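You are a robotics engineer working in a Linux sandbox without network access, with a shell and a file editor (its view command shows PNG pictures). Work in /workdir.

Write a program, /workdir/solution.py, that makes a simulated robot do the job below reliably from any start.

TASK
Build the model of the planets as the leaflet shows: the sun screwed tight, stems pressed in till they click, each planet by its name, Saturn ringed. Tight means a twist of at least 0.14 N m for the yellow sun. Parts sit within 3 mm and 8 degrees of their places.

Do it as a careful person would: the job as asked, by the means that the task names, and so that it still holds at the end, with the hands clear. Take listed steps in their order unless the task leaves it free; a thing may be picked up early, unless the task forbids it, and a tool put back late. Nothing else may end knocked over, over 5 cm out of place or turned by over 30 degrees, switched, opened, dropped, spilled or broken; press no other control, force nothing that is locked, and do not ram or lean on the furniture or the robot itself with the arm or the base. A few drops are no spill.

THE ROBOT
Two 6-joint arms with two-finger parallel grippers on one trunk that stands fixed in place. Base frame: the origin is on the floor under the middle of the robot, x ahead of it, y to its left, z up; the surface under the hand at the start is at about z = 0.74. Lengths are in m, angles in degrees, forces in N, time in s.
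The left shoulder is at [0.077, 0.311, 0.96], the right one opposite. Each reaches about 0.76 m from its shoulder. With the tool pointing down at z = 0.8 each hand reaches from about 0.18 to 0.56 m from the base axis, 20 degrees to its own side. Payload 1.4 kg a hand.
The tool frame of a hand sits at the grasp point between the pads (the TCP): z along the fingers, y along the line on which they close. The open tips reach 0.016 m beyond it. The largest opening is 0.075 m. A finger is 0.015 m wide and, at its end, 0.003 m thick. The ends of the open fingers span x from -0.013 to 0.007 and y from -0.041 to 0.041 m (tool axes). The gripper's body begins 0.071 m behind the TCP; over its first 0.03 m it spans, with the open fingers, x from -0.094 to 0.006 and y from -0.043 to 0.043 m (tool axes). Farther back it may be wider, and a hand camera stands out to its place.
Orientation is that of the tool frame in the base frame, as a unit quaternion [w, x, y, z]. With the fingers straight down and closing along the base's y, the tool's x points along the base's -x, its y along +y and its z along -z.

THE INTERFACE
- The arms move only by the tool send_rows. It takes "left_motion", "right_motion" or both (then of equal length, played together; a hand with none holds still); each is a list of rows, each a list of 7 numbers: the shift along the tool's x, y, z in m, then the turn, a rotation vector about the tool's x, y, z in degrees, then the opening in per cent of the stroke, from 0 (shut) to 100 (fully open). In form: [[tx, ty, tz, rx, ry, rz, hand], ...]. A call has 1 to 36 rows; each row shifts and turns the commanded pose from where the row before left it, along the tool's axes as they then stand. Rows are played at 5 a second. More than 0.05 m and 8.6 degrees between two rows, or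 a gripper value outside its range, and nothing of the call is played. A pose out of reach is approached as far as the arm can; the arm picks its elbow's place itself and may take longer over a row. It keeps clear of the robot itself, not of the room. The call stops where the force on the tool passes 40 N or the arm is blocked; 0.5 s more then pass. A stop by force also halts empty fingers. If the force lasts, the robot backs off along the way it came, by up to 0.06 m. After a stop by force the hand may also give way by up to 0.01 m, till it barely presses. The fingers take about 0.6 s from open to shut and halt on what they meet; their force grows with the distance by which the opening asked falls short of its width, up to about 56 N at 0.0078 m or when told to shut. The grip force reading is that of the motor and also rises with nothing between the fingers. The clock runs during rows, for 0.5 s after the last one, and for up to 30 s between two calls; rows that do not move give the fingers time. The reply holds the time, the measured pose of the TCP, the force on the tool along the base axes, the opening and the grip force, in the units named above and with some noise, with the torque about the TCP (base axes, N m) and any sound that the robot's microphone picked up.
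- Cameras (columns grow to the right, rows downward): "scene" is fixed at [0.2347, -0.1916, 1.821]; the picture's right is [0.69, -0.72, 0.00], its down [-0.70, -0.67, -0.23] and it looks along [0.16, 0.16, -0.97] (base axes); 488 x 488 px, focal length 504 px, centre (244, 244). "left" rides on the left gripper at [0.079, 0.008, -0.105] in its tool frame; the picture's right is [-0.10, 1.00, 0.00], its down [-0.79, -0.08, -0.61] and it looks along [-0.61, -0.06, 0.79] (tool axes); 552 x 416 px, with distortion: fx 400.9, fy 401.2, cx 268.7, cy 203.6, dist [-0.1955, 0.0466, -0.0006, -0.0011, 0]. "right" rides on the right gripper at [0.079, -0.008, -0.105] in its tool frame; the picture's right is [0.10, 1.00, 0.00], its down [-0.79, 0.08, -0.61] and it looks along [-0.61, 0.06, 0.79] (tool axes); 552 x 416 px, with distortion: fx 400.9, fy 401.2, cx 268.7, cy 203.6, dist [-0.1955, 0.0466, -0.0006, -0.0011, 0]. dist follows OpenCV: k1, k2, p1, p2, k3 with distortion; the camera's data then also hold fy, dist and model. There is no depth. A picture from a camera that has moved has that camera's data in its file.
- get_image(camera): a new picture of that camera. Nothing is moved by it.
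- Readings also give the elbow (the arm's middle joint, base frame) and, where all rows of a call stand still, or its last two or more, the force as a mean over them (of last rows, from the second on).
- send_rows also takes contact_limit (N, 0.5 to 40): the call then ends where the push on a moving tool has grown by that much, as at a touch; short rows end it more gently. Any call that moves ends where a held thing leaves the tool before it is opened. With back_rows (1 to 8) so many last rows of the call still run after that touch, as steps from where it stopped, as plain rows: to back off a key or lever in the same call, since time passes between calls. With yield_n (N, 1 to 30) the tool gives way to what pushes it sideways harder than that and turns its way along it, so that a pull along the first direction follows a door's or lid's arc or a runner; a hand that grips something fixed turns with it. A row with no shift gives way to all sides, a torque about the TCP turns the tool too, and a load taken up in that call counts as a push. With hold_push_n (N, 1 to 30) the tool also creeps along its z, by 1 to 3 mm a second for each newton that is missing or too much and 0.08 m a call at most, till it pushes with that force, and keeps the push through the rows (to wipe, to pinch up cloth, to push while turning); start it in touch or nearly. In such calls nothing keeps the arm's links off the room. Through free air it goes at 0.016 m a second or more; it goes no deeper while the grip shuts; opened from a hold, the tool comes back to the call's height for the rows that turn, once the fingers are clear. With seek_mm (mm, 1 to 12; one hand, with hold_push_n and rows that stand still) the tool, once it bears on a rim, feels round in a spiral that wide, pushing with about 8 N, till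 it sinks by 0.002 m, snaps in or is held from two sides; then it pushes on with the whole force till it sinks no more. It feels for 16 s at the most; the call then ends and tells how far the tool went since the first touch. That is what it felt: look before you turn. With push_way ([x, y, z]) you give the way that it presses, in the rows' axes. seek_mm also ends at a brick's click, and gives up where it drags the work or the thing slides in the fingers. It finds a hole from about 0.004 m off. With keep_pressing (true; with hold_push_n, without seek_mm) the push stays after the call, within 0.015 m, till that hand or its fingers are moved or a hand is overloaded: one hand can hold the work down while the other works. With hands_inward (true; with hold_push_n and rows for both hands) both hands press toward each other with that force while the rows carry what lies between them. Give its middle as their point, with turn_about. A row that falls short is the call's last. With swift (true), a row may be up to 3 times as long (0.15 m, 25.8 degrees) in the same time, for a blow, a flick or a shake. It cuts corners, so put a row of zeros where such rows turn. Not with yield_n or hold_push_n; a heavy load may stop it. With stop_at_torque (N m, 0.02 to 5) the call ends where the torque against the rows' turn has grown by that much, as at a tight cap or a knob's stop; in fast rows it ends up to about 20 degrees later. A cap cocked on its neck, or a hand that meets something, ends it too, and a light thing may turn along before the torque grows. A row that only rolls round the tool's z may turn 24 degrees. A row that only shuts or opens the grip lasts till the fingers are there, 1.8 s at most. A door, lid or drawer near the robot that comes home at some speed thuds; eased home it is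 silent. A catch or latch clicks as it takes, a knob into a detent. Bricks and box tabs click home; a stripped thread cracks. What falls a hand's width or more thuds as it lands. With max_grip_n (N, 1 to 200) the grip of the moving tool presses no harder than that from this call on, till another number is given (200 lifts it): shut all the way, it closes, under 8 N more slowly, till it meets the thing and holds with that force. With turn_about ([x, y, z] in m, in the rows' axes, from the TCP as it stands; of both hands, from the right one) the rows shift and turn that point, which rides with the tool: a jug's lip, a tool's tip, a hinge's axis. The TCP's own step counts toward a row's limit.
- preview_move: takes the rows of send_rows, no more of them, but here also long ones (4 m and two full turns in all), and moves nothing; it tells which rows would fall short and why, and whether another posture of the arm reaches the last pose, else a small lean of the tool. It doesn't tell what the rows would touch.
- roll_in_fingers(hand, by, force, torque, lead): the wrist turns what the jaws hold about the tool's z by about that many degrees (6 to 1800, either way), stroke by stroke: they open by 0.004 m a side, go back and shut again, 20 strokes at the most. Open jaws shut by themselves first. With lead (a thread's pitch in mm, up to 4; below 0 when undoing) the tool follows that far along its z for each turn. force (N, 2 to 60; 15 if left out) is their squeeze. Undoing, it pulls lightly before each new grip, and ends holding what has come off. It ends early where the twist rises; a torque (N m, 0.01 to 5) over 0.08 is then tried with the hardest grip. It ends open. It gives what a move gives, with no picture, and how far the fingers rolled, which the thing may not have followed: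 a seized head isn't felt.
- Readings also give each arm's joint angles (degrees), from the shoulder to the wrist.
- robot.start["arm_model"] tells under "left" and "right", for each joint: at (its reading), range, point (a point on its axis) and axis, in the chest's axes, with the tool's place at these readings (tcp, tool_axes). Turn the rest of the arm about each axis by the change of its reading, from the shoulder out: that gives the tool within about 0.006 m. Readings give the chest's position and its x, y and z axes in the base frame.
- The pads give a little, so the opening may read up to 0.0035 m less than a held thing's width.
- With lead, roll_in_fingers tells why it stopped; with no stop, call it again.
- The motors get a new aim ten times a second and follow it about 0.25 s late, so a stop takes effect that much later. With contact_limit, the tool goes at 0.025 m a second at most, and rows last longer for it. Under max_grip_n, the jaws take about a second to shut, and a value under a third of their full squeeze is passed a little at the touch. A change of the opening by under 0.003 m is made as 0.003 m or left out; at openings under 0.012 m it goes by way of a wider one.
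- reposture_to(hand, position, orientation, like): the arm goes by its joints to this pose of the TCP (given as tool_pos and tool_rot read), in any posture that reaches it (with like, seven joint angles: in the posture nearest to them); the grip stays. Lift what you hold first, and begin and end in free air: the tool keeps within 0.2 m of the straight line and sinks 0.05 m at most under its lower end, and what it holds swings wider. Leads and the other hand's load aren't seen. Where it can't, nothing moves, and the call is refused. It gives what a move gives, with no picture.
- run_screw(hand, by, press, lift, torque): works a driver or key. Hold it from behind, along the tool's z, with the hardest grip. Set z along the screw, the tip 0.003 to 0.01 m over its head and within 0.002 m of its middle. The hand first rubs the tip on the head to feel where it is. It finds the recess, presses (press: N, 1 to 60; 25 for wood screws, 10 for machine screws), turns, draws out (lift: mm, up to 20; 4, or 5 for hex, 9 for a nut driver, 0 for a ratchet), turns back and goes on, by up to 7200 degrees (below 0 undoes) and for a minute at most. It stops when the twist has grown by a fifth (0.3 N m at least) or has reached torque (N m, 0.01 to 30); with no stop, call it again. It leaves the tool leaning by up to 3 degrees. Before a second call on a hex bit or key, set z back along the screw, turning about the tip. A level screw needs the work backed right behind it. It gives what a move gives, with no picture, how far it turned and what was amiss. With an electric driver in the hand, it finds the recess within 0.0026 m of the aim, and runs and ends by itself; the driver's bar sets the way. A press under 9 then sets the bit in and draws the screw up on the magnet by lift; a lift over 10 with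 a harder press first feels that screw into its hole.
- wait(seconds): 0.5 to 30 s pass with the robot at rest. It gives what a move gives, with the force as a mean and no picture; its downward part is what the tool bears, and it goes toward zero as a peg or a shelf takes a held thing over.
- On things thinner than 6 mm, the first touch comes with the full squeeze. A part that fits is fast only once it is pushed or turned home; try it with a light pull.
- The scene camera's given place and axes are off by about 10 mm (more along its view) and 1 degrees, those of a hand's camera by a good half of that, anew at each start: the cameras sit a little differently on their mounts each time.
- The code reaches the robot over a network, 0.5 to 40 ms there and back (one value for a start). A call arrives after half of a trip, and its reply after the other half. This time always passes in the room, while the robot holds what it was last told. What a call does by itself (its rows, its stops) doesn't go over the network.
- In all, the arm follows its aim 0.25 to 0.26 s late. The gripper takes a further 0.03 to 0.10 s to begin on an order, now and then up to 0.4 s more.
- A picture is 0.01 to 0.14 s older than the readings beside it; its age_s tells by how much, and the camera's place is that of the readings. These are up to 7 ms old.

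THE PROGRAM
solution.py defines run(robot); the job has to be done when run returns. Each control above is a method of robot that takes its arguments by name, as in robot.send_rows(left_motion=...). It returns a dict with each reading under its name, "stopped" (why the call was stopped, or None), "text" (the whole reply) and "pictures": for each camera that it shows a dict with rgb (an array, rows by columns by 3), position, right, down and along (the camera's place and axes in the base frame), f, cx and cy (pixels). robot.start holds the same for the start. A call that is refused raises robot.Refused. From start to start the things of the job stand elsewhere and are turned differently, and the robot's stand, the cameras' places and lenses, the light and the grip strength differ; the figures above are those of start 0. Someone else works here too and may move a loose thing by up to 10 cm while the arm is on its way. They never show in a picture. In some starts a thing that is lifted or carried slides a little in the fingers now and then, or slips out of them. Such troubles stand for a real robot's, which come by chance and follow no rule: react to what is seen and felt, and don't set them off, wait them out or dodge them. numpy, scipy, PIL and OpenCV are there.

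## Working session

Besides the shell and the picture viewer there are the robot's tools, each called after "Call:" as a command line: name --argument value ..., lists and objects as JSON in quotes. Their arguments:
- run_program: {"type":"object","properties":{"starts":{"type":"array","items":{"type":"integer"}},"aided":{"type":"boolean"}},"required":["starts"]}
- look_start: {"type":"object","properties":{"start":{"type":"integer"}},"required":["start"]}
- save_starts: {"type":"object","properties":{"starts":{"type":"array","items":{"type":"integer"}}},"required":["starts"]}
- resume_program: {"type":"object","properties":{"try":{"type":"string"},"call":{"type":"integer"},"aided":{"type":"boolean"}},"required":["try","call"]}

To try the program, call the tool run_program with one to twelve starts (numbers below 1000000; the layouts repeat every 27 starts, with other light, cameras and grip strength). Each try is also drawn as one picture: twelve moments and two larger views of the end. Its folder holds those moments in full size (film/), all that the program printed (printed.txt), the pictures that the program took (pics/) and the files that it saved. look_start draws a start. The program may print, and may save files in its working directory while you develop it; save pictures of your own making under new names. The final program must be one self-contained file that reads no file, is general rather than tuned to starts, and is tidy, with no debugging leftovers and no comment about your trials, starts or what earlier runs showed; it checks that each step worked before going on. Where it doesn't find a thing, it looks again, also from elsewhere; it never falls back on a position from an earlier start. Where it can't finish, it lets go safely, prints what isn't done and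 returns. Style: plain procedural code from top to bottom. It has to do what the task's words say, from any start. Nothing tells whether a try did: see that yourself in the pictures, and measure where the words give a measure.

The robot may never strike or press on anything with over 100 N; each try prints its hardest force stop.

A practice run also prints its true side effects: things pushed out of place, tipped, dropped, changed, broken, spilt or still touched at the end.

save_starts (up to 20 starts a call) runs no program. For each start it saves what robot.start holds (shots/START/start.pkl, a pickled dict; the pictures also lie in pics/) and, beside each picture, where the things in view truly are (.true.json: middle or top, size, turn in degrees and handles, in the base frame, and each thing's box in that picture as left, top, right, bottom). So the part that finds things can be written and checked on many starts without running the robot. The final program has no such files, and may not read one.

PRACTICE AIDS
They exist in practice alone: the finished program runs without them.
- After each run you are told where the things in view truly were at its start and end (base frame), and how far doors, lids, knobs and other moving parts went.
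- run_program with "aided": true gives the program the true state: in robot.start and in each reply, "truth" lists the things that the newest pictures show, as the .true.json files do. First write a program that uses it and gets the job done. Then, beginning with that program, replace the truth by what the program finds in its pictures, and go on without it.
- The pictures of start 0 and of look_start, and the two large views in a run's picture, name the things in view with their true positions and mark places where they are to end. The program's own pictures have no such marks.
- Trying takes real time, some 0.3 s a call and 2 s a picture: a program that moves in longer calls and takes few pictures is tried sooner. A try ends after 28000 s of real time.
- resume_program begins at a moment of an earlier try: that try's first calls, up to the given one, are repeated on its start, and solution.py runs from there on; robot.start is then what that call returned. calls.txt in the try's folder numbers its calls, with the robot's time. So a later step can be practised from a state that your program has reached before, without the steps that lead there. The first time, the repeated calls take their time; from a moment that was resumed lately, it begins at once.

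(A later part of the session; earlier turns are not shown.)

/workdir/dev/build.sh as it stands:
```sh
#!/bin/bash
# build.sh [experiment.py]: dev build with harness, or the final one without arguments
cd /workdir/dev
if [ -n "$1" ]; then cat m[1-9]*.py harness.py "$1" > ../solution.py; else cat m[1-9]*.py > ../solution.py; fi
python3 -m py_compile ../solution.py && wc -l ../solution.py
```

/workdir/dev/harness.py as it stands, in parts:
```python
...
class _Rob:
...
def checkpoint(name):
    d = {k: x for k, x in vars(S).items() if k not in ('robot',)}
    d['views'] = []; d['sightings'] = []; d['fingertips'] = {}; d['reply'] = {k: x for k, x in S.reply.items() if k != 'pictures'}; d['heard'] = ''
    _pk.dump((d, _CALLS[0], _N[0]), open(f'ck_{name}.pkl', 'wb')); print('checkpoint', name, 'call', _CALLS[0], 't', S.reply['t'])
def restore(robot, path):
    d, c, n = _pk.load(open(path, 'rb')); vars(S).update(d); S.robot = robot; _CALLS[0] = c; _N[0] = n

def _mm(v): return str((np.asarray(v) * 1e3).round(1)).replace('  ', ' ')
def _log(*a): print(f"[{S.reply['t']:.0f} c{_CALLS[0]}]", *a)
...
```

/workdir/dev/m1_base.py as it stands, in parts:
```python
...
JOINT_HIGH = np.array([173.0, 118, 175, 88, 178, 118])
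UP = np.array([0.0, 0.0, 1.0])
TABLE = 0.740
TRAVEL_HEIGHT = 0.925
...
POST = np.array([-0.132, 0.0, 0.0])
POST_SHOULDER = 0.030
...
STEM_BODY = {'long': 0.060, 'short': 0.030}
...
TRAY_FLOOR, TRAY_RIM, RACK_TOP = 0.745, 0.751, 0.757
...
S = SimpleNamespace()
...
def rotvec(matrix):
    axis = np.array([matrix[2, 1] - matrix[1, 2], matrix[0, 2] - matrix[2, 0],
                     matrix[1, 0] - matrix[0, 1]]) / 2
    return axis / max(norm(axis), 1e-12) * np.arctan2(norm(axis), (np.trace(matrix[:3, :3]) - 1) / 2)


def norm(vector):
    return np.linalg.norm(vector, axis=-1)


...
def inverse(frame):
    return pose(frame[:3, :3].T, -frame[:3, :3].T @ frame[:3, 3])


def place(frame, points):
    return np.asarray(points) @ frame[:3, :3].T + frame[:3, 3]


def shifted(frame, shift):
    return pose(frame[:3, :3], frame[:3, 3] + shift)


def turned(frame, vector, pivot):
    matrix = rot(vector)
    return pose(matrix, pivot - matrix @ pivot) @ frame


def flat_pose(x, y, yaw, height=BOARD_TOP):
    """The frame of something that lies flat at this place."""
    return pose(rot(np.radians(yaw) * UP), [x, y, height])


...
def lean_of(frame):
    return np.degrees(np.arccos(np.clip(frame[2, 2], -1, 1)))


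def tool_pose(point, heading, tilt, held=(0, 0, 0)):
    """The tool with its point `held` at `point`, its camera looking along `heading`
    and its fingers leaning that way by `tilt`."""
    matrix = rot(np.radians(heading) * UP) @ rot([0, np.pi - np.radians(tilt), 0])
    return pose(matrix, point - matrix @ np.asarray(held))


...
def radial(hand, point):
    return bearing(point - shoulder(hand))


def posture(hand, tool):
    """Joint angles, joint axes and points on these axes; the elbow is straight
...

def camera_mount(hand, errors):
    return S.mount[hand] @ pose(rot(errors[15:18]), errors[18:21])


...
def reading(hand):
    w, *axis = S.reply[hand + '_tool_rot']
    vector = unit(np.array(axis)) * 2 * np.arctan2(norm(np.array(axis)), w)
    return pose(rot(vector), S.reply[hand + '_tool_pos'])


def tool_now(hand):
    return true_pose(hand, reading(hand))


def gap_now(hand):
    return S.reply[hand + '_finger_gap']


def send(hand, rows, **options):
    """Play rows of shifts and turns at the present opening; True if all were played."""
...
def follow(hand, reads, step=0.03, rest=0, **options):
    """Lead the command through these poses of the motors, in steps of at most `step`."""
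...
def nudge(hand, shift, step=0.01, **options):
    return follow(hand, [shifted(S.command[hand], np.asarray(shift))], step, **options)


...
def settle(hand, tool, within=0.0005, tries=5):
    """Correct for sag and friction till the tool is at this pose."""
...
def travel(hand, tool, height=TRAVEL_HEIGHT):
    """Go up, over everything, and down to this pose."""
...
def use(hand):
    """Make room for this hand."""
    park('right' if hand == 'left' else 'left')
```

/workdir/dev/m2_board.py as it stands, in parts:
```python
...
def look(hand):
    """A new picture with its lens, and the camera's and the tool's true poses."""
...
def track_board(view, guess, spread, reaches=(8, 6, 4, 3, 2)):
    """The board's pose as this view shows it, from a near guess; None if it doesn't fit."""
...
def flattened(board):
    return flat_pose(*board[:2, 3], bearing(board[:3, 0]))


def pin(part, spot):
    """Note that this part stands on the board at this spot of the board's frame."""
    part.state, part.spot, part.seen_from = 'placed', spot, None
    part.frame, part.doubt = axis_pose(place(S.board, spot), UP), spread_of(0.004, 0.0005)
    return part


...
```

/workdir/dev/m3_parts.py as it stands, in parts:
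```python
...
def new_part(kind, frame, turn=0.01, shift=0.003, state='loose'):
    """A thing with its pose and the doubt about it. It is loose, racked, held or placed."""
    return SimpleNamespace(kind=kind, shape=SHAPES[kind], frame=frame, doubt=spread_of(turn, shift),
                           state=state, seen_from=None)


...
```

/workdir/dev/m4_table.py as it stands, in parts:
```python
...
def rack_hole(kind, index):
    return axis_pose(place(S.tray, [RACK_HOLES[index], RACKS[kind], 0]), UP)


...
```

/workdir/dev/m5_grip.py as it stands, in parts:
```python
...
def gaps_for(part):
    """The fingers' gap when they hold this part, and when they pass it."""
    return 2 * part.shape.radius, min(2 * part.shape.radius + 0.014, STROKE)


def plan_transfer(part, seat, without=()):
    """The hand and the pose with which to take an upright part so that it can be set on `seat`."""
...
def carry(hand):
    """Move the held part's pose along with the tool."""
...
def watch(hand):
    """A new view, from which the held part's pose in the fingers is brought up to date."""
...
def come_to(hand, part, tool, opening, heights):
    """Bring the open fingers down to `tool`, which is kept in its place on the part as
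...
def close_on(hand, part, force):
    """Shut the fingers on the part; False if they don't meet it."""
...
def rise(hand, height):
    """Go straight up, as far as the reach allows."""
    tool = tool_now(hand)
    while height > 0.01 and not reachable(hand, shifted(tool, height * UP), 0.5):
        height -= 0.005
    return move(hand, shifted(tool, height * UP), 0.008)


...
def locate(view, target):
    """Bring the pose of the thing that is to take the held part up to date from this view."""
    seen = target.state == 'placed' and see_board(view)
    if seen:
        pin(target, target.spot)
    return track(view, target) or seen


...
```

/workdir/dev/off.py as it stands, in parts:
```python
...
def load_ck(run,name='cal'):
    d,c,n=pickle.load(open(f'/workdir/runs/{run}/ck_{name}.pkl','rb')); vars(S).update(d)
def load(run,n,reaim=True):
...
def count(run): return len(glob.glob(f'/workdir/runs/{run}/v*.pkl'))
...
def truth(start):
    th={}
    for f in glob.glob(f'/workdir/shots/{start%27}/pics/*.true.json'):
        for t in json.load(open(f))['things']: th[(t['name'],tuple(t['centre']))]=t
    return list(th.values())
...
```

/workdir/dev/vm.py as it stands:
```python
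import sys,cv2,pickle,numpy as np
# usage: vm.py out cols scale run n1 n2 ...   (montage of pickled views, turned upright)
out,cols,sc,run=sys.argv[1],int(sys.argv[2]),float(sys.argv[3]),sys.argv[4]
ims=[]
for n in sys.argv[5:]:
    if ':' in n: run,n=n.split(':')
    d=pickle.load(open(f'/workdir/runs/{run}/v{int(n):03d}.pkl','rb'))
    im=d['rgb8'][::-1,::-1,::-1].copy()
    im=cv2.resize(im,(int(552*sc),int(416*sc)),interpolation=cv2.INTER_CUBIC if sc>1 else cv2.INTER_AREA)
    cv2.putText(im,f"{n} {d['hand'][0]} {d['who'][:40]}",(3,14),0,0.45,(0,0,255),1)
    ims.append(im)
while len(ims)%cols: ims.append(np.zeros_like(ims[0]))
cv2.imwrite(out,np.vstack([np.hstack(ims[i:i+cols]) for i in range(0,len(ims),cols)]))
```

Call:
resume_program --try "011_start3" --call 172

```text
start 3: the program ran to its end; ended at 292 s after 32 calls; force stops 0; side effects: sm sun is still touched; picture: runs/012_start3/film.png
truly, at the start (base frame, m): planet board middle [0.515, 0.083, 0.77], turned -84.0 degrees; grey planet middle [0.513, -0.276, 0.754], turned -89.0 degrees; cream planet middle [0.447, -0.197, 0.757], turned -89.0 degrees; blue planet middle [0.581, -0.274, 0.757], turned -89.0 degrees; red planet middle [0.512, -0.196, 0.755], turned -89.0 degrees; orange planet middle [0.652, -0.193, 0.766], turned -89.0 degrees; planet ring middle [0.632, 0.41, 0.755], turned -90.0 degrees; beige planet middle [0.653, -0.273, 0.762], turned -89.0 degrees; teal planet middle [0.448, -0.277, 0.76], turned -89.0 degrees; purple planet middle [0.58, -0.194, 0.759], turned -89.0 degrees; short silver stem middle [0.391, 0.317, 0.749], turned 156.0 degrees; long gold stem middle [0.435, 0.4, 0.786], turned -90.0 degrees; short silver stem middle [0.48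, 0.33, 0.771], turned -90.0 degrees; long gold stem middle [0.48, 0.4, 0.786], turned -90.0 degrees; short silver stem middle [0.525, 0.33, 0.771], turned -90.0 degrees; long gold stem middle [0.525, 0.4, 0.786], turned -90.0 degrees
truly, at the end (base frame, m): planet board middle [0.4, 0.04, 0.77], turned -46.0 degrees; grey planet middle [0.513, -0.276, 0.754], turned -89.0 degrees; cream planet middle [0.447, -0.197, 0.757], turned -89.0 degrees; blue planet middle [0.581, -0.274, 0.757], turned -89.0 degrees; red planet middle [0.512, -0.196, 0.755], turned -89.0 degrees; orange planet middle [0.652, -0.193, 0.766], turned -89.0 degrees; planet ring middle [0.632, 0.41, 0.755], turned -90.0 degrees; beige planet middle [0.653, -0.273, 0.762], turned -89.0 degrees; teal planet middle [0.448, -0.277, 0.76], turned -89.0 degrees; purple planet middle [0.58, -0.194, 0.759], turned -89.0 degrees; short silver stem middle [0.39, 0.317, 0.749], turned 175.0 degrees; long gold stem middle [0.435, 0.4, 0.786], turned -90.0 degrees; short silver stem middle [0.48, 0.33, 0.771], turned -90.0 degrees; long gold stem middle [0.48, 0.4, 0.786], turned -90.0 degrees; short silver stem middle [0.525, 0.33, 0.771], turned -90.0 degrees; long gold stem middle [0.525, 0.4, 0.786], turned -90.0 degrees
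 -0.5 28.4]
[269 c181] come True
[271 c182] l {'max_grip_n': 25} stop: None F [0.2, -0.4, 0.0] gap 0.0524 tool [638.2 313.1 781.1] tilt25.0 cmd-read [-2.4 -0.7 -4.1] []
[272 c183] close True 0.0524
[272 c184] v56 sun/held ok q0.88 s0.83 at[643.4 313. 776.2] d[-0.1 -0.2 0.4] lean0.1 intool[-2.6 -0.2 6.6]
[274 c186] v57 sun/held ok q1.00 s0.88 at[639.4 313.5 808.5] d[-0.2 -0.1 0.2] lean0.9 intool[-2.8 -0.3 6.8]
[279 c188] travel l [306. 133.5 865.8] head-34 tilt25 room42
[279 c189] v58 sun/held ok q0.86 s0.88 at[309.2 130.3 859.4] d[-0. 0. 0.] lean0.4 intool[-2.9 -0.3 6.8]
[279 c189] v58 post/placed ok q0.78 s0.83 at[311.3 129.9 759.9] d[ 0.2 0.1 -0. ] lean0.1 intool[37.  0.5 98. ]
[280 c191] v59 sun/held ok q0.81 s0.88 at[310.9 129.5 838.8] d[-0. -0. -0.] lean0.2 intool[-2.9 -0.3 6.8]
[280 c191] v59 post/placed ok q0.77 s0.97 at[312.7 129.7 760. ] d[0.1 0.1 0.4] lean0.2 intool[29.4 1.1 78.7]
[285 c197] line True
[285 c198] v60 sun/held ok q0.83 s0.88 at[313.9 128.8 828.7] d[-0. 0. -0.] lean0.5 intool[-2.9 -0.3 6.8]
[285 c198] v60 post/placed ok q0.81 s0.81 at[312.6 129.5 760.1] d[-0. -0.2 -0. ] lean0.3 intool[28. -0.2 68.1]
checkpoint sunover call 198 t 284.8
[288 c199] left 13.8 [1.5, -0.5, -0.2] [0.2 1.2 2.7]
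[289 c200] left 11.7 [0.2, 1.8, 2.8] [-0.  1.5 1.9]
[290 c201] left 11.5 [-1.6, 1.1, 7.7] [-0.1 1.7 -0.9]
[291 c202] left 10.9 [-0.6, 0.0, 5.7] [-2.3 2.5 -3.1]
[292 c203] left 9.4 [-0.5, 0.6, 6.4] [-5.8 5.4 -4.3]
[292 c204] v61 sun/held ok q0.83 s0.88 at[320.1 123.5 824.5] d[ 0.1 -0. -0.1] lean2.6 intool[-2.8 -0.3 6.7]
[292 c204] v61 post/placed ok q0.81 s0.87 at[311.9 129.3 759.9] d[0.3 0.2 0.3] lean0.1 intool[36.  0.4 59.3]
[292 c204] left 9.6
checkpoint sunon call 204 t 291.9
t: 291.9
left_tool_pos: [0.3145, 0.1364, 0.8246]
left_tool_rot: [0.204, 0.259, 0.942, -0.069]
left_ft_force: [-0.5, 0.6, 6.4]
left_ft_torque: [0.12, 0.06, 0.01]
left_finger_gap: 0.0524
left_gripper_force: 22.3
left_joint angles: [32.0, 6.0, 0.0, 137.5, 11.6, 89.1, 1.5]
left_elbow: [0.0998, 0.2749, 1.2229]
right_tool_pos: [0.2806, -0.469, 0.9511]
right_tool_rot: [0.06, 0.116, 0.991, -0.007]
right_ft_force: [0.3, 0.7, -0.6]
right_ft_torque: [-0.02, 0.01, -0.01]
right_finger_gap: 0.075
right_gripper_force: 0.0
right_joint angles: [-35.6, 4.5, 0.0, 105.6, 63.4, 87.4, -22.1]
right_elbow: [0.0931, -0.3238, 1.2231]
left joints allow a turn about the tool's z of: [120.0, -120.0]
chest position: [0.0, 0.0, 0.9599]
chest axes: [[1.0, 0.0, 0.0001], [0.0, 1.0, 0.0], [-0.0001, 0.0, 1.0]]
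```

```bash
cd /workdir; head -12 runs/012_start3/printed.txt | cut -c1-200; python3 dev/vm.py tmp/a.png 3 1.0 012_start3 55 56 58 59 60 61
```

```text
[265 c175] travel l [638.8 309.2 826.3] head1 tilt25 room10
[265 c176] v54 sun/loose ok q0.92 s1.00 at[641.9 312.9 779.3] d[-1.1 3.6 -7.9] lean0.0 intool[17.8 2.1 43.9]
[267 c179] v55 sun/loose ok q0.83 s1.00 at[643.2 312.8 776.5] d[ 0. -0.1 3. ] lean0.1 intool[ 5.7 -0.5 28.4]
[269 c181] come True
[271 c182] l {'max_grip_n': 25} stop: None F [0.2, -0.4, 0.0] gap 0.0524 tool [638.2 313.1 781.1] tilt25.0 cmd-read [-2.4 -0.7 -4.1] []
[272 c183] close True 0.0524
[272 c184] v56 sun/held ok q0.88 s0.83 at[643.4 313. 776.2] d[-0.1 -0.2 0.4] lean0.1 intool[-2.6 -0.2 6.6]
[274 c186] v57 sun/held ok q1.00 s0.88 at[639.4 313.5 808.5] d[-0.2 -0.1 0.2] lean0.9 intool[-2.8 -0.3 6.8]
[279 c188] travel l [306. 133.5 865.8] head-34 tilt25 room42
[279 c189] v58 sun/held ok q0.86 s0.88 at[309.2 130.3 859.4] d[-0. 0. 0.] lean0.4 intool[-2.9 -0.3 6.8]
[279 c189] v58 post/placed ok q0.78 s0.83 at[311.3 129.9 759.9] d[ 0.2 0.1 -0. ] lean0.1 intool[37.  0.5 98. ]
[280 c191] v59 sun/held ok q0.81 s0.88 at[310.9 129.5 838.8] d[-0. -0. -0.] lean0.2 intool[-2.9 -0.3 6.8]
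```

View /workdir/tmp/a.png

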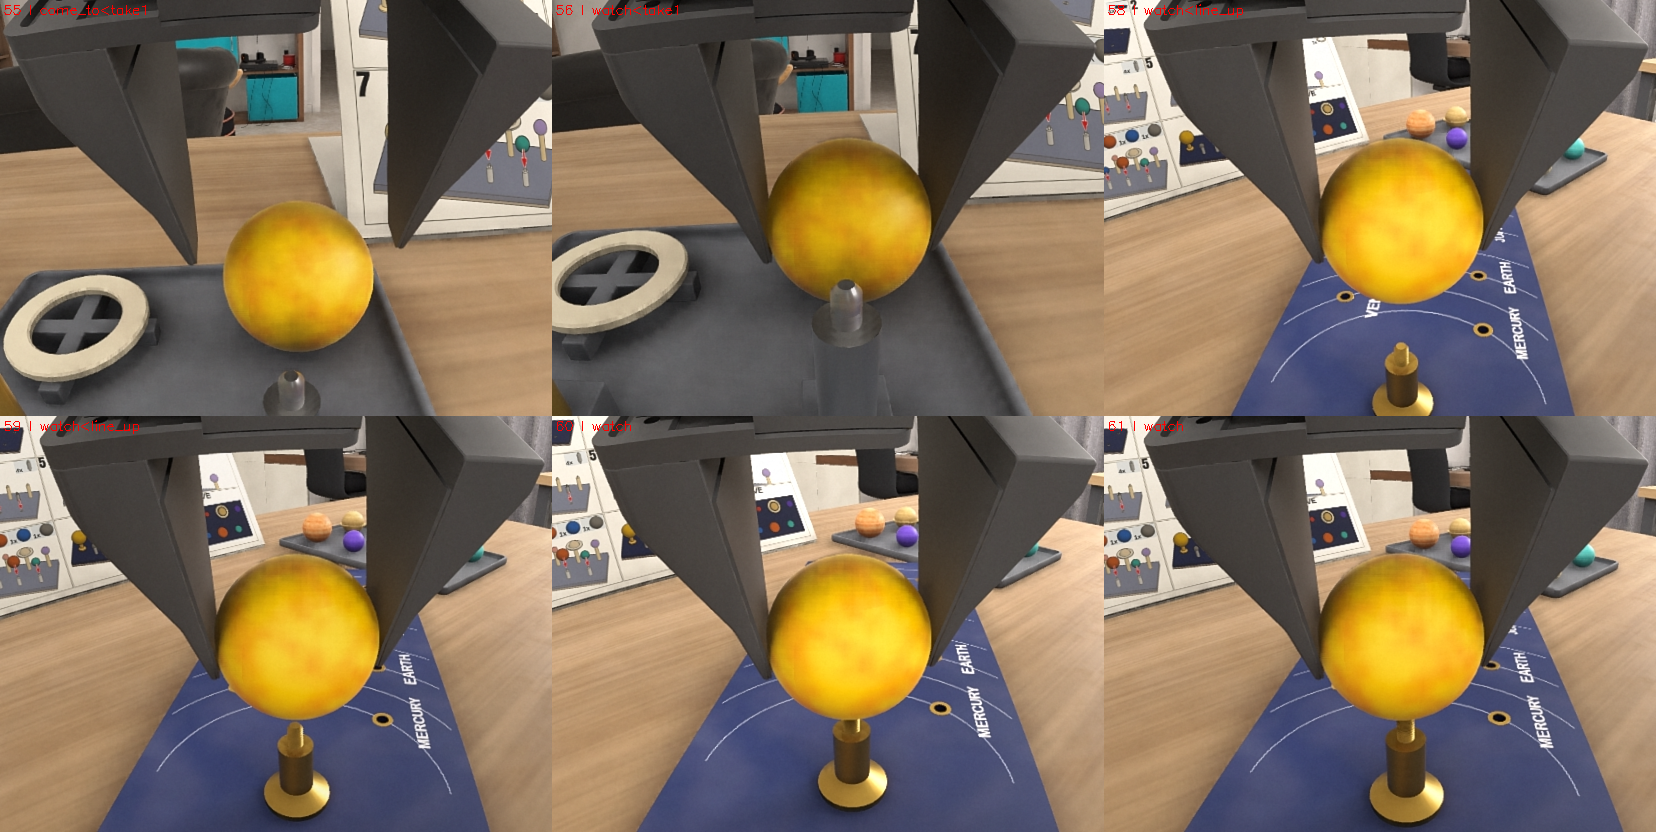

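```bash
cd /workdir/dev
cat > x3.py <<'E'
def run(robot):
    restore(_Rob(robot),'/workdir/runs/011_start3/ck_near.pkl')
    rng=np.random.default_rng(1); out=[]
    for hand,pt,tilt in (('left',[.31,.13,.85],15),('left',[.5,.0,.83],25),('right',[.42,-.02,.83],10)):
        use(hand); pt=np.array(pt)
        travel(hand,tool_pose(pt,radial(hand,pt),tilt)); base=S.command[hand]
        for k in range(36):
            q,axes,pts=posture(hand,base); g=base
            dq=np.radians(rng.uniform(-1,1,6)*[1.6,1.6,1.6,2.2,2.2,2.2])
            for j in range(5,-1,-1): g=turned(g,dq[j]*axes[j],pts[j])
            follow(hand,[g],0.01,rest=k%2)
            r=dict(hand=hand,cmd=S.command[hand],read=reading(hand),q=S.reply[hand+'_joint angles'],F=S.reply[hand+'_ft_force'],T=S.reply[hand+'_ft_torque'],rest=k%2)
            if k%2:
                v=look(hand); r['n']=v.n
                r['read2']=reading(hand)
            if k%6==5:
                send(hand,[np.zeros(6)]*5); r['read3']=reading(hand)
            out.append(r)
    _pk.dump(out,open('fr.pkl','wb'))
E
./build.sh x3.py; python3 - <<'E'
exec(open('/workdir/dev/off.py').read())
seen=set()
for s in range(27):
    for t in truth(s):
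        if 'sun' in t['name'] and 'sun' not in seen: print(t); seen.add('sun')
E
```

```text
1667 ../solution.py
{'name': 'yellow sun', 'centre': [0.635, 0.273, 0.771], 'size': [0.054, 0.054, 0.052], 'yaw': -90.0, 'tilt': 0, 'foot_top_z': [0.745, 0.797]}
```

Call:
resume_program --try "011_start3" --call 172

```text
start 3: the program ran to its end; ended at 423 s after 187 calls; force stops 0; side effects: none; picture: runs/013_start3/film.png
truly, at the start (base frame, m): planet board middle [0.515, 0.083, 0.77], turned -84.0 degrees; grey planet middle [0.513, -0.276, 0.754], turned -89.0 degrees; cream planet middle [0.447, -0.197, 0.757], turned -89.0 degrees; blue planet middle [0.581, -0.274, 0.757], turned -89.0 degrees; red planet middle [0.512, -0.196, 0.755], turned -89.0 degrees; orange planet middle [0.652, -0.193, 0.766], turned -89.0 degrees; planet ring middle [0.632, 0.41, 0.755], turned -90.0 degrees; beige planet middle [0.653, -0.273, 0.762], turned -89.0 degrees; teal planet middle [0.448, -0.277, 0.76], turned -89.0 degrees; purple planet middle [0.58, -0.194, 0.759], turned -89.0 degrees; short silver stem middle [0.391, 0.317, 0.749], turned 156.0 degrees; long gold stem middle [0.435, 0.4, 0.786], turned -90.0 degrees; short silver stem middle [0.48, 0.33, 0.771], turned -90.0 degrees; long gold stem middle [0.48, 0.4, 0.786], turned -90.0 degrees; short silver stem middle [0.525, 0.33, 0.771], turned -90.0 degrees; long gold stem middle [0.525, 0.4, 0.786], turned -90.0 degrees
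truly, at the end (base frame, m): planet board middle [0.4, 0.04, 0.77], turned -46.0 degrees; grey planet middle [0.513, -0.276, 0.754], turned -89.0 degrees; cream planet middle [0.447, -0.197, 0.757], turned -89.0 degrees; blue planet middle [0.581, -0.274, 0.757], turned -89.0 degrees; red planet middle [0.512, -0.196, 0.755], turned -89.0 degrees; orange planet middle [0.652, -0.193, 0.766], turned -89.0 degrees; planet ring middle [0.632, 0.41, 0.755], turned -90.0 degrees; beige planet middle [0.653, -0.273, 0.762], turned -89.0 degrees; teal planet middle [0.448, -0.277, 0.76], turned -89.0 degrees; purple planet middle [0.58, -0.194, 0.759], turned -89.0 degrees; short silver stem middle [0.391, 0.317, 0.749], turned 156.0 degrees; long gold stem middle [0.435, 0.4, 0.786], turned -90.0 degrees; short silver stem middle [0.48, 0.33, 0.771], turned -90.0 degrees; long gold stem middle [0.48, 0.4, 0.786], turned -90.0 degrees; short silver stem middle [0.525, 0.33, 0.771], turned -90.0 degrees; short silver stem middle [0.57, 0.33, 0.771], turned -90.0 degrees
[261 c173] travel l [310. 130. 850.] head-34 tilt15 room52
[312 c235] travel l [500.  0. 830.] head-34 tilt25 room46
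[375 c299] travel r [420. -20. 830.] head38 tilt10 room39
```

```bash
cd /workdir; cat > /tmp/t8.py <<'E'
exec(open('/workdir/dev/off.py').read())
import matplotlib; matplotlib.use('Agg'); import matplotlib.pyplot as plt
load_ck('011_start3','near')
D=pickle.load(open('/workdir/runs/013_start3/fr.pkl','rb'))
fig,ax=plt.subplots(3,6,figsize=(18,9))
for g in range(3):
    R=D[36*g:36*g+36]; h=R[0]['hand']
    c=np.array([posture(h,r['cmd'])[0] for r in R]); q=np.array([posture(h,r['read'])[0] for r in R])
    for j in range(6):
        dq=np.diff(q[:,j]); lead=(c-q)[1:,j]; rest=np.array([r['rest'] for r in R[1:]])
        ax[g,j].scatter(dq,lead,c=rest,cmap='coolwarm'); ax[g,j].grid(); ax[g,j].set_title(f'{h} j{j} q={q[:,j].mean():.0f}')
    print('creep',[np.round(posture(h,r['read3'])[0]-posture(h,r['read'])[0],2) for r in R if 'read3' in r][:3])
    # true vs model
    P=[]
    for k,r in enumerate(R):
        if 'n' in r:
            v=load('013_start3',r['n'])
            b=track_board(v,flattened(S.board),np.array([0.006, 0.006, 0.01, 0.003, 0.003, 0.002]))
            if b is not None: P.append(np.r_[place(b,place(inverse(S.board),R[0]['read'][:3,3]-.06*UP))*1e3, np.degrees(rotvec(b@inverse(S.board))), np.sign(q[k]-q[k-1])*(np.abs(q[k]-q[k-1])>.1)])
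    P=np.array(P); P[:,:6]-=P[:,:6].mean(0); print(np.round(P,2))
plt.tight_layout(); plt.savefig('/workdir/tmp/a.png',dpi=80)
E
python3 /tmp/t8.py
```

```text
Traceback (most recent call last):
  File "/tmp/t8.py", line 2, in <module>
    import matplotlib; matplotlib.use('Agg'); import matplotlib.pyplot as plt
    ^^^^^^^^^^^^^^^^^
ModuleNotFoundError: No module named 'matplotlib'
```

View /workdir/tmp/a.png

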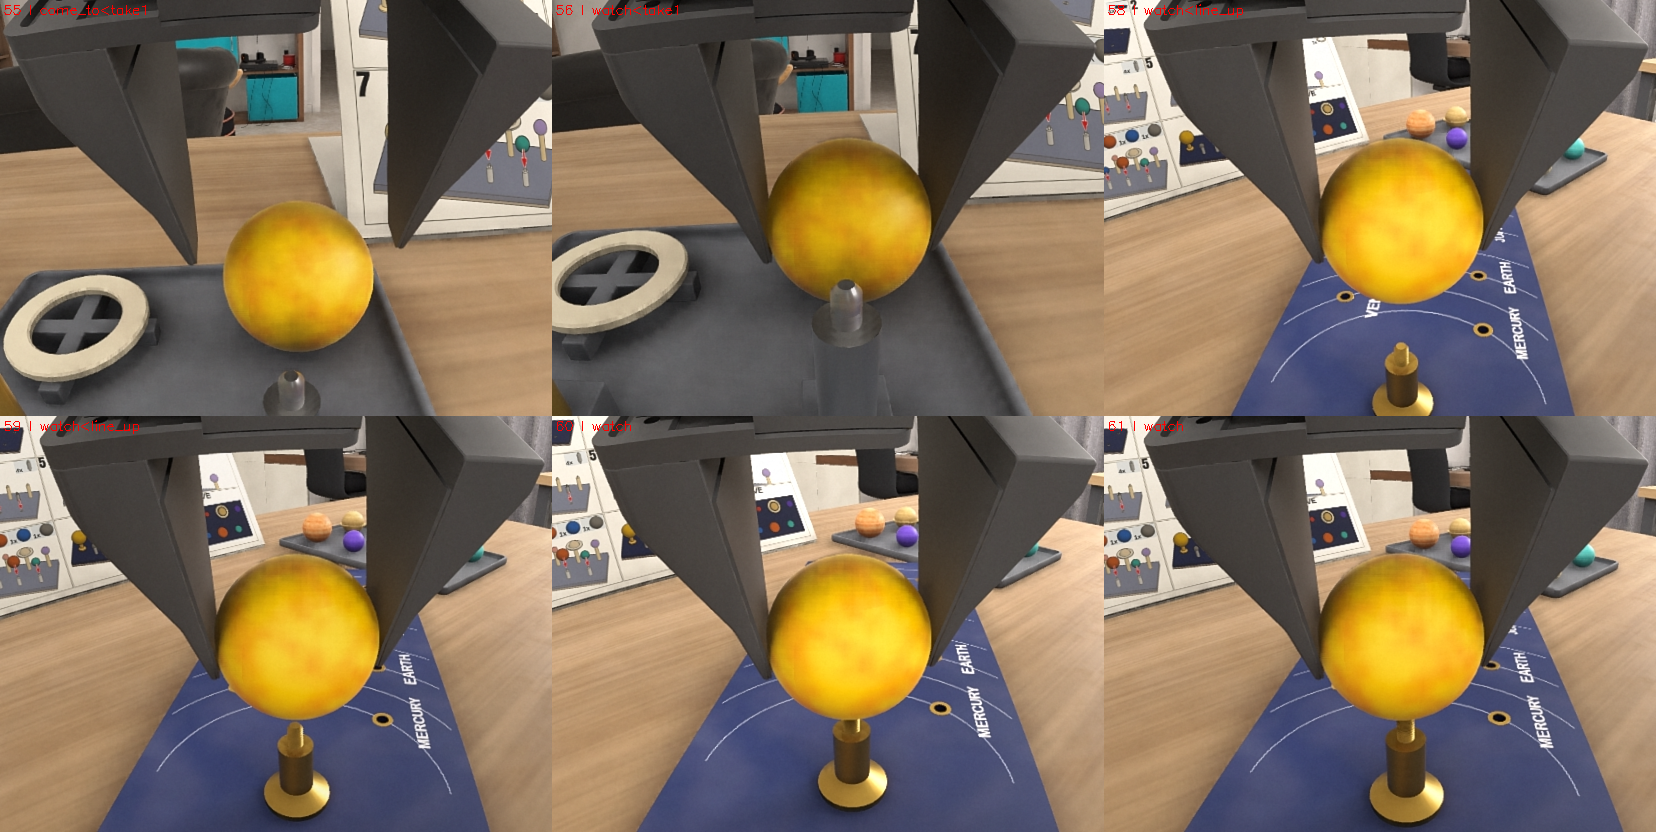

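```bash
cd /workdir; python3 - <<'E'
s=open('/tmp/t8.py').read()
s=s.replace("import matplotlib; matplotlib.use('Agg'); import matplotlib.pyplot as plt\n","IM=np.full((3*220,6*260,3),255,np.uint8)\n").replace("fig,ax=plt.subplots(3,6,figsize=(18,9))\n","")
a=s.index("        ax[g,j].scatter"); b=s.index("    print('creep'")
s=s[:a]+"""        ox,oy=260*j+130,220*g+110
        cv2.line(IM,(ox-120,oy),(ox+120,oy),(0,0,0)); cv2.line(IM,(ox,oy-100),(ox,oy+100),(0,0,0))
        for t in (-1,-.5,.5,1): cv2.line(IM,(ox-120,oy-int(t*80)),(ox+120,oy-int(t*80)),(220,220,220))
        cv2.putText(IM,f'{h} j{j} q={q[:,j].mean():.0f}',(ox-120,oy-90),0,.4,(0,0,0))
        for x,y,r in zip(dq,lead,rest): cv2.circle(IM,(int(ox+x*30),int(oy-y*80)),3,(0,0,255) if r else (255,0,0),-1)
"""+s[b:]
s=s.replace("plt.tight_layout(); plt.savefig('/workdir/tmp/a.png',dpi=80)","cv2.imwrite('/workdir/tmp/a.png',IM)")
open('/tmp/t8.py','w').write(s)
E
python3 /tmp/t8.py
```

```text
creep [array([-0.06, -0.01,  0.04, -0.06, -0.12, -0.05]), array([-0.02, -0.01,  0.01, -0.  , -0.  , -0.02]), array([0., 0., 0., 0., 0., 0.])]
[[ 0.41  0.19 -0.16 -0.12 -0.05  0.16 -1.   -1.    1.   -1.   -1.    1.  ]
 [-0.09 -0.41 -0.07 -0.05 -0.03 -0.04  1.   -1.    1.   -1.   -1.   -1.  ]
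 [-0.45 -0.65  0.63  0.   -0.03 -0.14  1.   -1.   -0.    1.   -1.   -0.  ]
 [ 0.51  0.77 -0.15  0.01 -0.    0.13 -1.   -1.    1.    1.    0.    1.  ]
 [-0.58 -0.39  0.1  -0.01  0.01 -0.07  1.   -1.   -1.    1.   -1.    1.  ]
 [-0.58  0.12  0.29  0.03  0.02 -0.13  1.    1.    1.    1.    1.   -1.  ]
 [-0.   -0.03 -0.01 -0.02 -0.01 -0.03  0.    1.    0.    1.   -1.    1.  ]
 [ 0.02 -0.46 -0.11 -0.02 -0.05 -0.18  1.   -1.   -1.   -1.    1.   -1.  ]
 [ 0.56  0.68 -0.22  0.07  0.04  0.21 -1.    1.    1.   -1.    1.    1.  ]
 [-0.56 -0.74 -0.17 -0.01  0.02 -0.14  1.   -1.    0.    1.   -1.    1.  ]
 [-0.14 -0.28 -0.04 -0.01  0.03 -0.09  1.   -1.   -1.   -1.    1.   -1.  ]
 [ 0.42 -0.14  0.04  0.04 -0.05 -0.03  1.   -1.   -1.   -1.    1.    1.  ]
 [ 0.66  0.89 -0.12  0.07 -0.09  0.21 -1.   -1.    1.    1.    1.   -1.  ]
 [ 0.58  0.69 -0.11  0.02  0.02  0.17 -1.    1.    1.   -1.   -1.    0.  ]
 [ 0.18  0.16 -0.1  -0.06  0.06  0.22 -1.   -1.   -1.    1.   -1.    1.  ]
 [ 0.28  0.79  0.23 -0.02 -0.06  0.1  -1.   -1.    1.   -1.   -1.   -1.  ]
 [-0.79 -1.01 -0.02 -0.01  0.11 -0.15  1.   -1.    1.   -1.   -1.   -0.  ]
 [-0.45 -0.18 -0.02  0.07  0.05 -0.17  1.    1.   -0.    1.    1.   -1.  ]]
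creep [array([-0.01,  0.11, -0.23,  0.22, -0.04, -0.01]), array([0., 0., 0., 0., 0., 0.]), array([ 0.01,  0.02, -0.03,  0.01,  0.  ,  0.01])]
[[ 0.2   0.74 -0.09  0.08  0.04  0.09 -0.    0.   -1.    1.   -0.    1.  ]
 [ 0.8   1.41 -0.3   0.01  0.06  0.22 -1.    1.    1.    1.   -1.    1.  ]
 [ 0.65  0.86  0.1  -0.15 -0.03  0.12 -1.   -1.    1.   -0.   -1.    1.  ]
 [-0.44 -0.91  0.02 -0.1   0.04 -0.11  1.   -0.    1.    1.   -1.    1.  ]
 [-0.22 -0.28  0.35 -0.02 -0.07 -0.01  1.    0.    1.   -1.    1.    1.  ]
 [-0.96 -0.91 -0.04  0.02  0.05 -0.24  1.    1.    0.    1.   -1.   -1.  ]
 [-0.16 -0.47  0.1   0.07 -0.06 -0.07  1.    1.    1.    1.    1.    1.  ]
 [ 0.96  1.55  0.41  0.05 -0.03  0.12 -1.   -1.    1.   -1.   -1.   -1.  ]
 [-0.16 -1.41  0.05  0.13  0.2  -0.04  1.   -1.   -1.   -1.   -1.    1.  ]
 [ 0.33  0.4  -0.27 -0.05 -0.03  0.06  1.    1.    1.    1.   -1.   -1.  ]
 [-0.69 -0.65  0.1   0.04 -0.01 -0.1   1.   -1.   -1.   -1.   -1.    1.  ]
 [-0.39 -0.81  0.05 -0.08 -0.04 -0.13  1.    0.    0.   -1.   -1.    1.  ]
 [-0.36 -0.44 -0.2   0.06 -0.01 -0.07  1.    1.   -1.   -1.    1.   -1.  ]
 [ 0.52  1.09 -0.15 -0.02 -0.01  0.03 -1.    1.    0.    1.   -1.   -1.  ]
 [ 0.95  1.3  -0.26 -0.04 -0.04  0.17 -1.   -0.   -1.    1.   -1.   -0.  ]
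 [ 0.15  0.17  0.25  0.06 -0.03  0.05  1.   -1.    1.   -1.    1.    1.  ]
 [-0.69 -1.12 -0.14 -0.1  -0.02 -0.13  1.   -1.    1.    1.   -1.   -1.  ]
 [-0.48 -0.51  0.02  0.04 -0.01  0.04  1.   -1.    1.   -1.    1.    1.  ]]
creep [array([0., 0., 0., 0., 0., 0.]), array([-0.  ,  0.01,  0.05, -0.06, -0.01, -0.11]), array([0., 0., 0., 0., 0., 0.])]
[[ 0.89 -0.82  0.24  0.1  -0.02 -0.13 -1.   -1.   -1.    1.   -1.   -1.  ]
 [ 0.4  -0.75 -0.44  0.05  0.05 -0.09 -1.    1.    0.   -1.   -1.    1.  ]
 [ 0.78 -1.4  -0.28 -0.11 -0.04 -0.14 -1.    1.   -1.    1.    1.    1.  ]
 [-0.75  0.98  0.23  0.    0.05  0.2   1.    0.    1.   -1.   -1.   -1.  ]
 [ 0.74 -0.75  0.17  0.07 -0.06 -0.16 -1.   -1.    1.    1.    1.    1.  ]
 [-0.92  1.54  0.21  0.    0.01  0.12  1.    1.   -1.   -1.   -1.    1.  ]
 [-0.68  1.17 -0.2  -0.03 -0.06  0.14  1.    1.    1.   -1.    1.    1.  ]
 [ 0.74 -0.93  0.21 -0.02 -0.   -0.03 -1.    0.    0.   -1.    0.   -1.  ]
 [-0.72 -0.01 -0.28  0.04  0.08 -0.05 -0.    1.    1.    1.   -1.    1.  ]
 [ 0.56  0.05  0.27  0.02 -0.09 -0.04 -1.   -1.   -1.   -1.    1.    1.  ]
 [ 0.25  0.16  0.2  -0.02  0.05  0.06 -1.   -1.   -1.   -1.   -1.    1.  ]
 [-0.29  0.08 -0.11 -0.07 -0.04  0.15  0.    1.   -1.    1.    1.   -1.  ]
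 [-1.01  0.75 -0.34 -0.09 -0.04  0.03  1.    1.   -1.    1.    1.    1.  ]
 [-0.29  0.27 -0.07  0.1   0.03  0.05 -1.   -1.   -1.   -1.   -1.   -0.  ]
 [ 0.35 -0.53 -0.13 -0.08 -0.04 -0.07  0.    0.   -1.   -1.    1.    1.  ]
 [ 0.41 -0.37  0.35  0.04 -0.02 -0.26 -1.   -1.    1.   -1.   -1.    1.  ]
 [ 0.51 -0.8  -0.29 -0.07  0.08 -0.04 -1.    1.    1.    1.   -0.    0.  ]
 [-0.96  1.36  0.28  0.07  0.06  0.24  1.   -1.    1.   -1.   -1.   -1.  ]]
```

View /workdir/tmp/a.png

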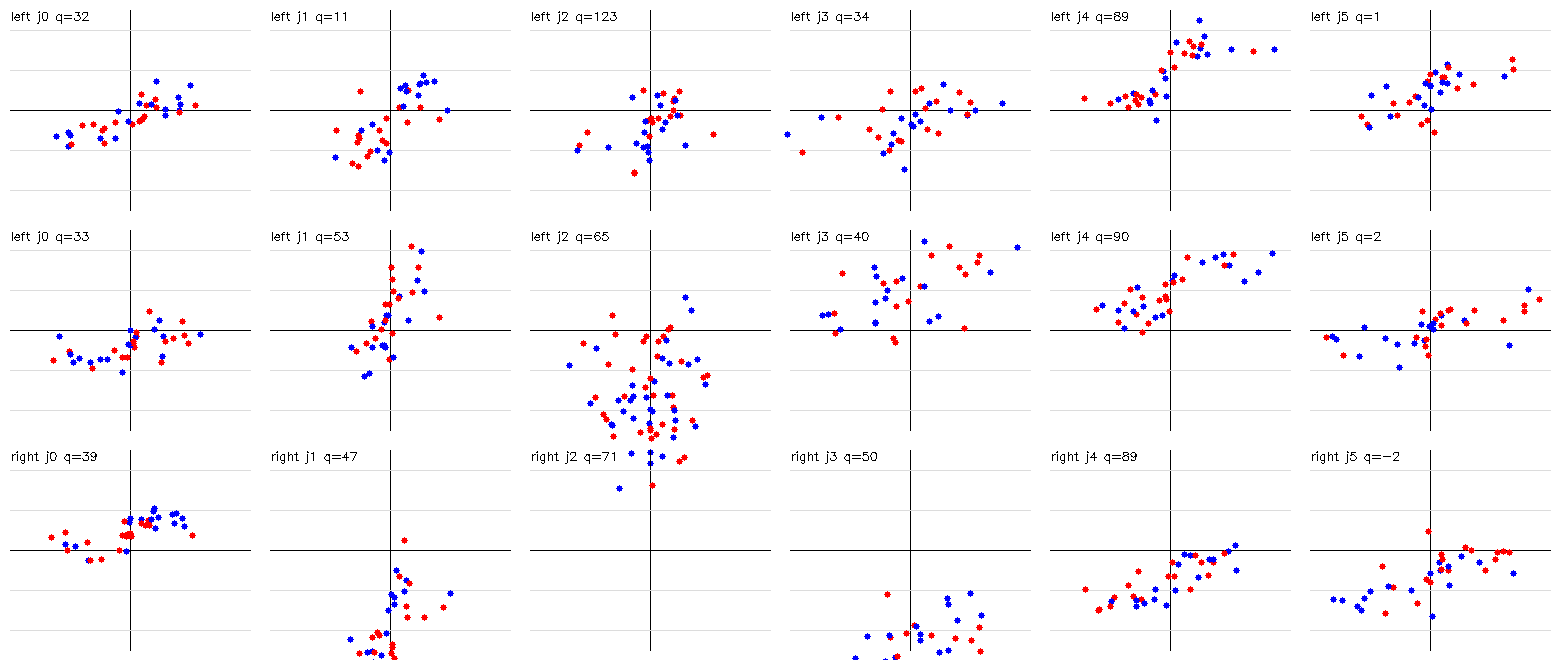

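```bash
cd /workdir/dev
python3 - <<'E'
def sub(f,a,b):
    s=open(f).read(); assert s.count(a)==1,(f,a,s.count(a)); open(f,'w').write(s.replace(a,b))
sub('m1_base.py',"UP = np.array([0.0, 0.0, 1.0])\n","STIFFNESS = np.array([80.0, 80, 80, 10, 10, 10])\nUP = np.array([0.0, 0.0, 1.0])\n")
sub('m1_base.py','''def camera_mount(''','''def pushing(hand, read, force, point):
    """The command under which the soft joints, held at this pose, exert this force at this point."""
    _, axes, points = posture(hand, read)
    for joint in range(5, -1, -1):
        torque = np.cross(point - points[joint], force) @ axes[joint]
        read = turned(read, torque / STIFFNESS[joint] * axes[joint], points[joint])
    return read


def camera_mount(''')
E
cat > xlib.py <<'E'
def fixup():
    S.parts=[p for p in S.parts if not (p.kind in STEM_BODY and p.state=='racked') and p.kind!='post']
    S.placed['post']=pin(new_part('post',np.eye(4)),POST); S.parts.append(S.placed['post'])
    S.tray=flat_pose(.55,.3593,-2.185,RACK_TOP)
    for k,i in [('long',0),('long',1),('long',2),('long',3),('short',1),('short',2),('short',3)]:
        p=new_part(k,rack_hole(k,i),0.02,0.002,'racked'); p.slot=k,i; S.parts.append(p)
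def take1(part,seat,without,force):
    hand,tool=plan_transfer(part,seat,without)
    use(hand)
    ok=come_to(hand,part,tool,gaps_for(part)[1],(0.05,0.02)); _log('come',ok)
    ok=ok and close_on(hand,part,force); _log('close',ok,gap_now(hand))
    rise(hand,0.04); watch(hand)
    return hand
def st(tag,hand,target,h):
    p=carry(hand); R=S.reply; tip=place(p.frame,p.shape.bottom*UP)
    _log(tag,'off',_mm(tip-target.frame[:3,3]-(h+p.shape.bottom)*UP),f'lean{lean_of(p.frame):.1f}','F',R[hand+'_ft_force'],'T',R[hand+'_ft_torque'],'lead',(posture(hand,S.command[hand])[0]-posture(hand,reading(hand))[0]).round(1),R['stopped'] or '',[l for l in R['text'].split('\n') if not l.startswith(('left','right','chest','t:'))])
def servo(hand,target,h,height,n=5,tol=0.0006):
    for k in range(n):
        locate(watch(hand),target); p=carry(hand)
        miss=target.frame[:3,3]+(h+height+p.shape.bottom)*UP-place(p.frame,p.shape.bottom*UP)
        st('servo',hand,target,h)
        if norm(miss[:2])<tol and abs(miss[2])<0.001: return
        settle(hand,shifted(tool_now(hand),miss),0.0004)
def ramp(hand,target,h,forces,base=None):
    base=S.command[hand] if base is None else base; p=carry(hand); tip=place(p.frame,p.shape.bottom*UP)-tool_now(hand)[:3,3]
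    for f in forces:
        follow(hand,[pushing(hand,base,-f*UP,base[:3,3]+tip)],0.003); st(f'push{f}',hand,target,h)
    return base
E
cat > x4.py <<'E'
def run(robot):
    restore(_Rob(robot),'/workdir/runs/012_start3/ck_sunover.pkl')
    hand='left'; post=S.placed['post']; h=POST_SHOULDER+0.025
    servo(hand,post,h,0.013)
    for k in range(3):
        nudge(hand,-0.0015*UP,0.0015); st('down',hand,post,h)
    locate(watch(hand),post); st('seen',hand,post,h)
    ramp(hand,post,h,(1,2,4,6))
    locate(watch(hand),post); st('seen',hand,post,h)
    checkpoint('sunon')
E
cat xlib.py x4.py > /tmp/x.py; ./build.sh /tmp/x.py
```

```text
1696 ../solution.py
```

Call:
resume_program --try "012_start3" --call 198

```text
start 3: the program ran to its end; ended at 295 s after 16 calls; force stops 0; side effects: sm sun is still touched; picture: runs/014_start3/film.png
truly, at the start (base frame, m): planet board middle [0.515, 0.083, 0.77], turned -84.0 degrees; grey planet middle [0.513, -0.276, 0.754], turned -89.0 degrees; cream planet middle [0.447, -0.197, 0.757], turned -89.0 degrees; blue planet middle [0.581, -0.274, 0.757], turned -89.0 degrees; red planet middle [0.512, -0.196, 0.755], turned -89.0 degrees; orange planet middle [0.652, -0.193, 0.766], turned -89.0 degrees; planet ring middle [0.632, 0.41, 0.755], turned -90.0 degrees; beige planet middle [0.653, -0.273, 0.762], turned -89.0 degrees; teal planet middle [0.448, -0.277, 0.76], turned -89.0 degrees; purple planet middle [0.58, -0.194, 0.759], turned -89.0 degrees; short silver stem middle [0.391, 0.317, 0.749], turned 156.0 degrees; long gold stem middle [0.435, 0.4, 0.786], turned -90.0 degrees; short silver stem middle [0.48, 0.33, 0.771], turned -90.0 degrees; long gold stem middle [0.48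, 0.4, 0.786], turned -90.0 degrees; short silver stem middle [0.525, 0.33, 0.771], turned -90.0 degrees; long gold stem middle [0.525, 0.4, 0.786], turned -90.0 degrees
truly, at the end (base frame, m): planet board middle [0.4, 0.04, 0.77], turned -46.0 degrees; grey planet middle [0.513, -0.276, 0.754], turned -89.0 degrees; cream planet middle [0.447, -0.197, 0.757], turned -89.0 degrees; blue planet middle [0.581, -0.274, 0.757], turned -89.0 degrees; red planet middle [0.512, -0.196, 0.755], turned -89.0 degrees; orange planet middle [0.652, -0.193, 0.766], turned -89.0 degrees; planet ring middle [0.632, 0.41, 0.755], turned -90.0 degrees; beige planet middle [0.653, -0.273, 0.762], turned -89.0 degrees; teal planet middle [0.448, -0.277, 0.76], turned -89.0 degrees; purple planet middle [0.58, -0.194, 0.759], turned -89.0 degrees; short silver stem middle [0.39, 0.317, 0.749], turned 175.0 degrees; long gold stem middle [0.435, 0.4, 0.786], turned -90.0 degrees; short silver stem middle [0.48, 0.33, 0.771], turned -90.0 degrees; long gold stem middle [0.48, 0.4, 0.786], turned -90.0 degrees; short silver stem middle [0.525, 0.33, 0.771], turned -90.0 degrees; long gold stem middle [0.525, 0.4, 0.786], turned -90.0 degrees
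[285 c199] v61 sun/held ok q0.86 s0.88 at[313.9 128.8 828.7] d[ 0. -0. -0.] lean0.5 intool[-2.9 -0.3 6.8]
[285 c199] v61 post/placed ok q0.81 s0.79 at[312.6 129.5 760.1] d[0.3 0.3 0.4] lean0.2 intool[28. -0.2 68.1]
[285 c199] servo off [ 1.5 -0.8 13.7] lean0.5 F [0.6, -0.2, -1.3] T [-0.02, 0.01, -0.04] lead [-0.1 -0.8 -0.8  1.6 -0.  -0.2]  []
[289 c205] v62 sun/held ok q0.88 s0.88 at[312.9 129.1 829.4] d[-0. 0. -0.] lean0.6 intool[-2.9 -0.3 6.7]
[289 c205] v62 post/placed ok q0.82 s0.78 at[312.9 129.3 760.5] d[0.3 0.4 0.4] lean0.2 intool[27.  0.3 68.8]
[289 c205] servo off [ 0.2 -0.3 13.9] lean0.6 F [-3.6, 1.7, -1.4] T [-0.04, -0.04, 0.01] lead [-0.  -0.6 -1.   1.6  0.1 -0.2]  []
[290 c206] down off [ 0.2 -0.2 13.8] lean0.6 F [-1.4, 0.2, -1.0] T [-0.02, 0.03, 0.03] lead [ 0.  -0.4 -0.8  1.2  0.2 -0.2]  []
[290 c207] down off [ 0.5 -0.4 12.3] lean0.4 F [-2.4, 1.2, -0.1] T [0.03, -0.01, 0.03] lead [-0.  -0.7 -0.5  0.9  0.1 -0.2]  []
[291 c208] down off [ 2. -1.5 12.8] lean0.8 F [2.7, -0.7, 0.1] T [0.05, 0.08, -0.04] lead [-0.1 -0.4 -0.3  0.9 -0.  -0.2]  []
[291 c209] v63 sun/held ok q0.83 s0.88 at[314.6 127.9 828.2] d[ 0. -0. 0.] lean0.8 intool[-2.9 -0.3 6.8]
[291 c209] v63 post/placed ok q0.81 s0.82 at[312.8 129.6 760. ] d[0.2 0.3 0.5] lean0.4 intool[29.  0.3 67.2]
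[291 c209] seen off [ 2.1 -1.8 13.3] lean0.8 F [2.7, -0.7, 0.1] T [0.05, 0.08, -0.04] lead [-0.1 -0.4 -0.3  0.9 -0.  -0.2]  []
[292 c210] push1 off [ 0.7 -1.1 11.9] lean0.7 F [0.5, -1.5, 0.7] T [0.02, 0.08, 0.0] lead [-0.1 -0.2 -0.6  1.6  0.1 -0.1]  []
[293 c211] push2 off [ 0.7 -0.8 11.7] lean0.5 F [-2.7, -0.1, 1.0] T [0.05, -0.01, 0.03] lead [ 0.  -0.2 -0.2  1.6  0.2 -0.2]  []
[294 c212] push4 off [ 0.9 -0.2 11.7] lean0.5 F [-2.7, 0.6, 3.5] T [-0.02, 0.03, -0.02] lead [ 0.1  0.3  0.2  2.2  0.2 -0.2]  []
[295 c213] push6 off [ 0.5 -0.3 11.5] lean0.4 F [-1.7, 1.6, 5.8] T [-0.01, -0.04, -0.03] lead [-0.   0.6  0.7  2.8  0.1 -0.1]  []
[295 c214] v64 sun/held ok q0.90 s0.88 at[313.2 129.4 826.5] d[-0. 0. 0.] lean0.4 intool[-2.9 -0.3 6.8]
[295 c214] v64 post/placed ok q0.86 s0.76 at[312.7 130.3 759.6] d[0.6 0.4 0.2] lean0.5 intool[26.5 0.3 66.9]
[295 c214] seen off [ 0.7 -0.9 12. ] lean0.4 F [-1.7, 1.6, 5.8] T [-0.01, -0.04, -0.03] lead [-0.   0.6  0.7  2.8  0.1 -0.1]  []
checkpoint sunon call 214 t 295.1
```

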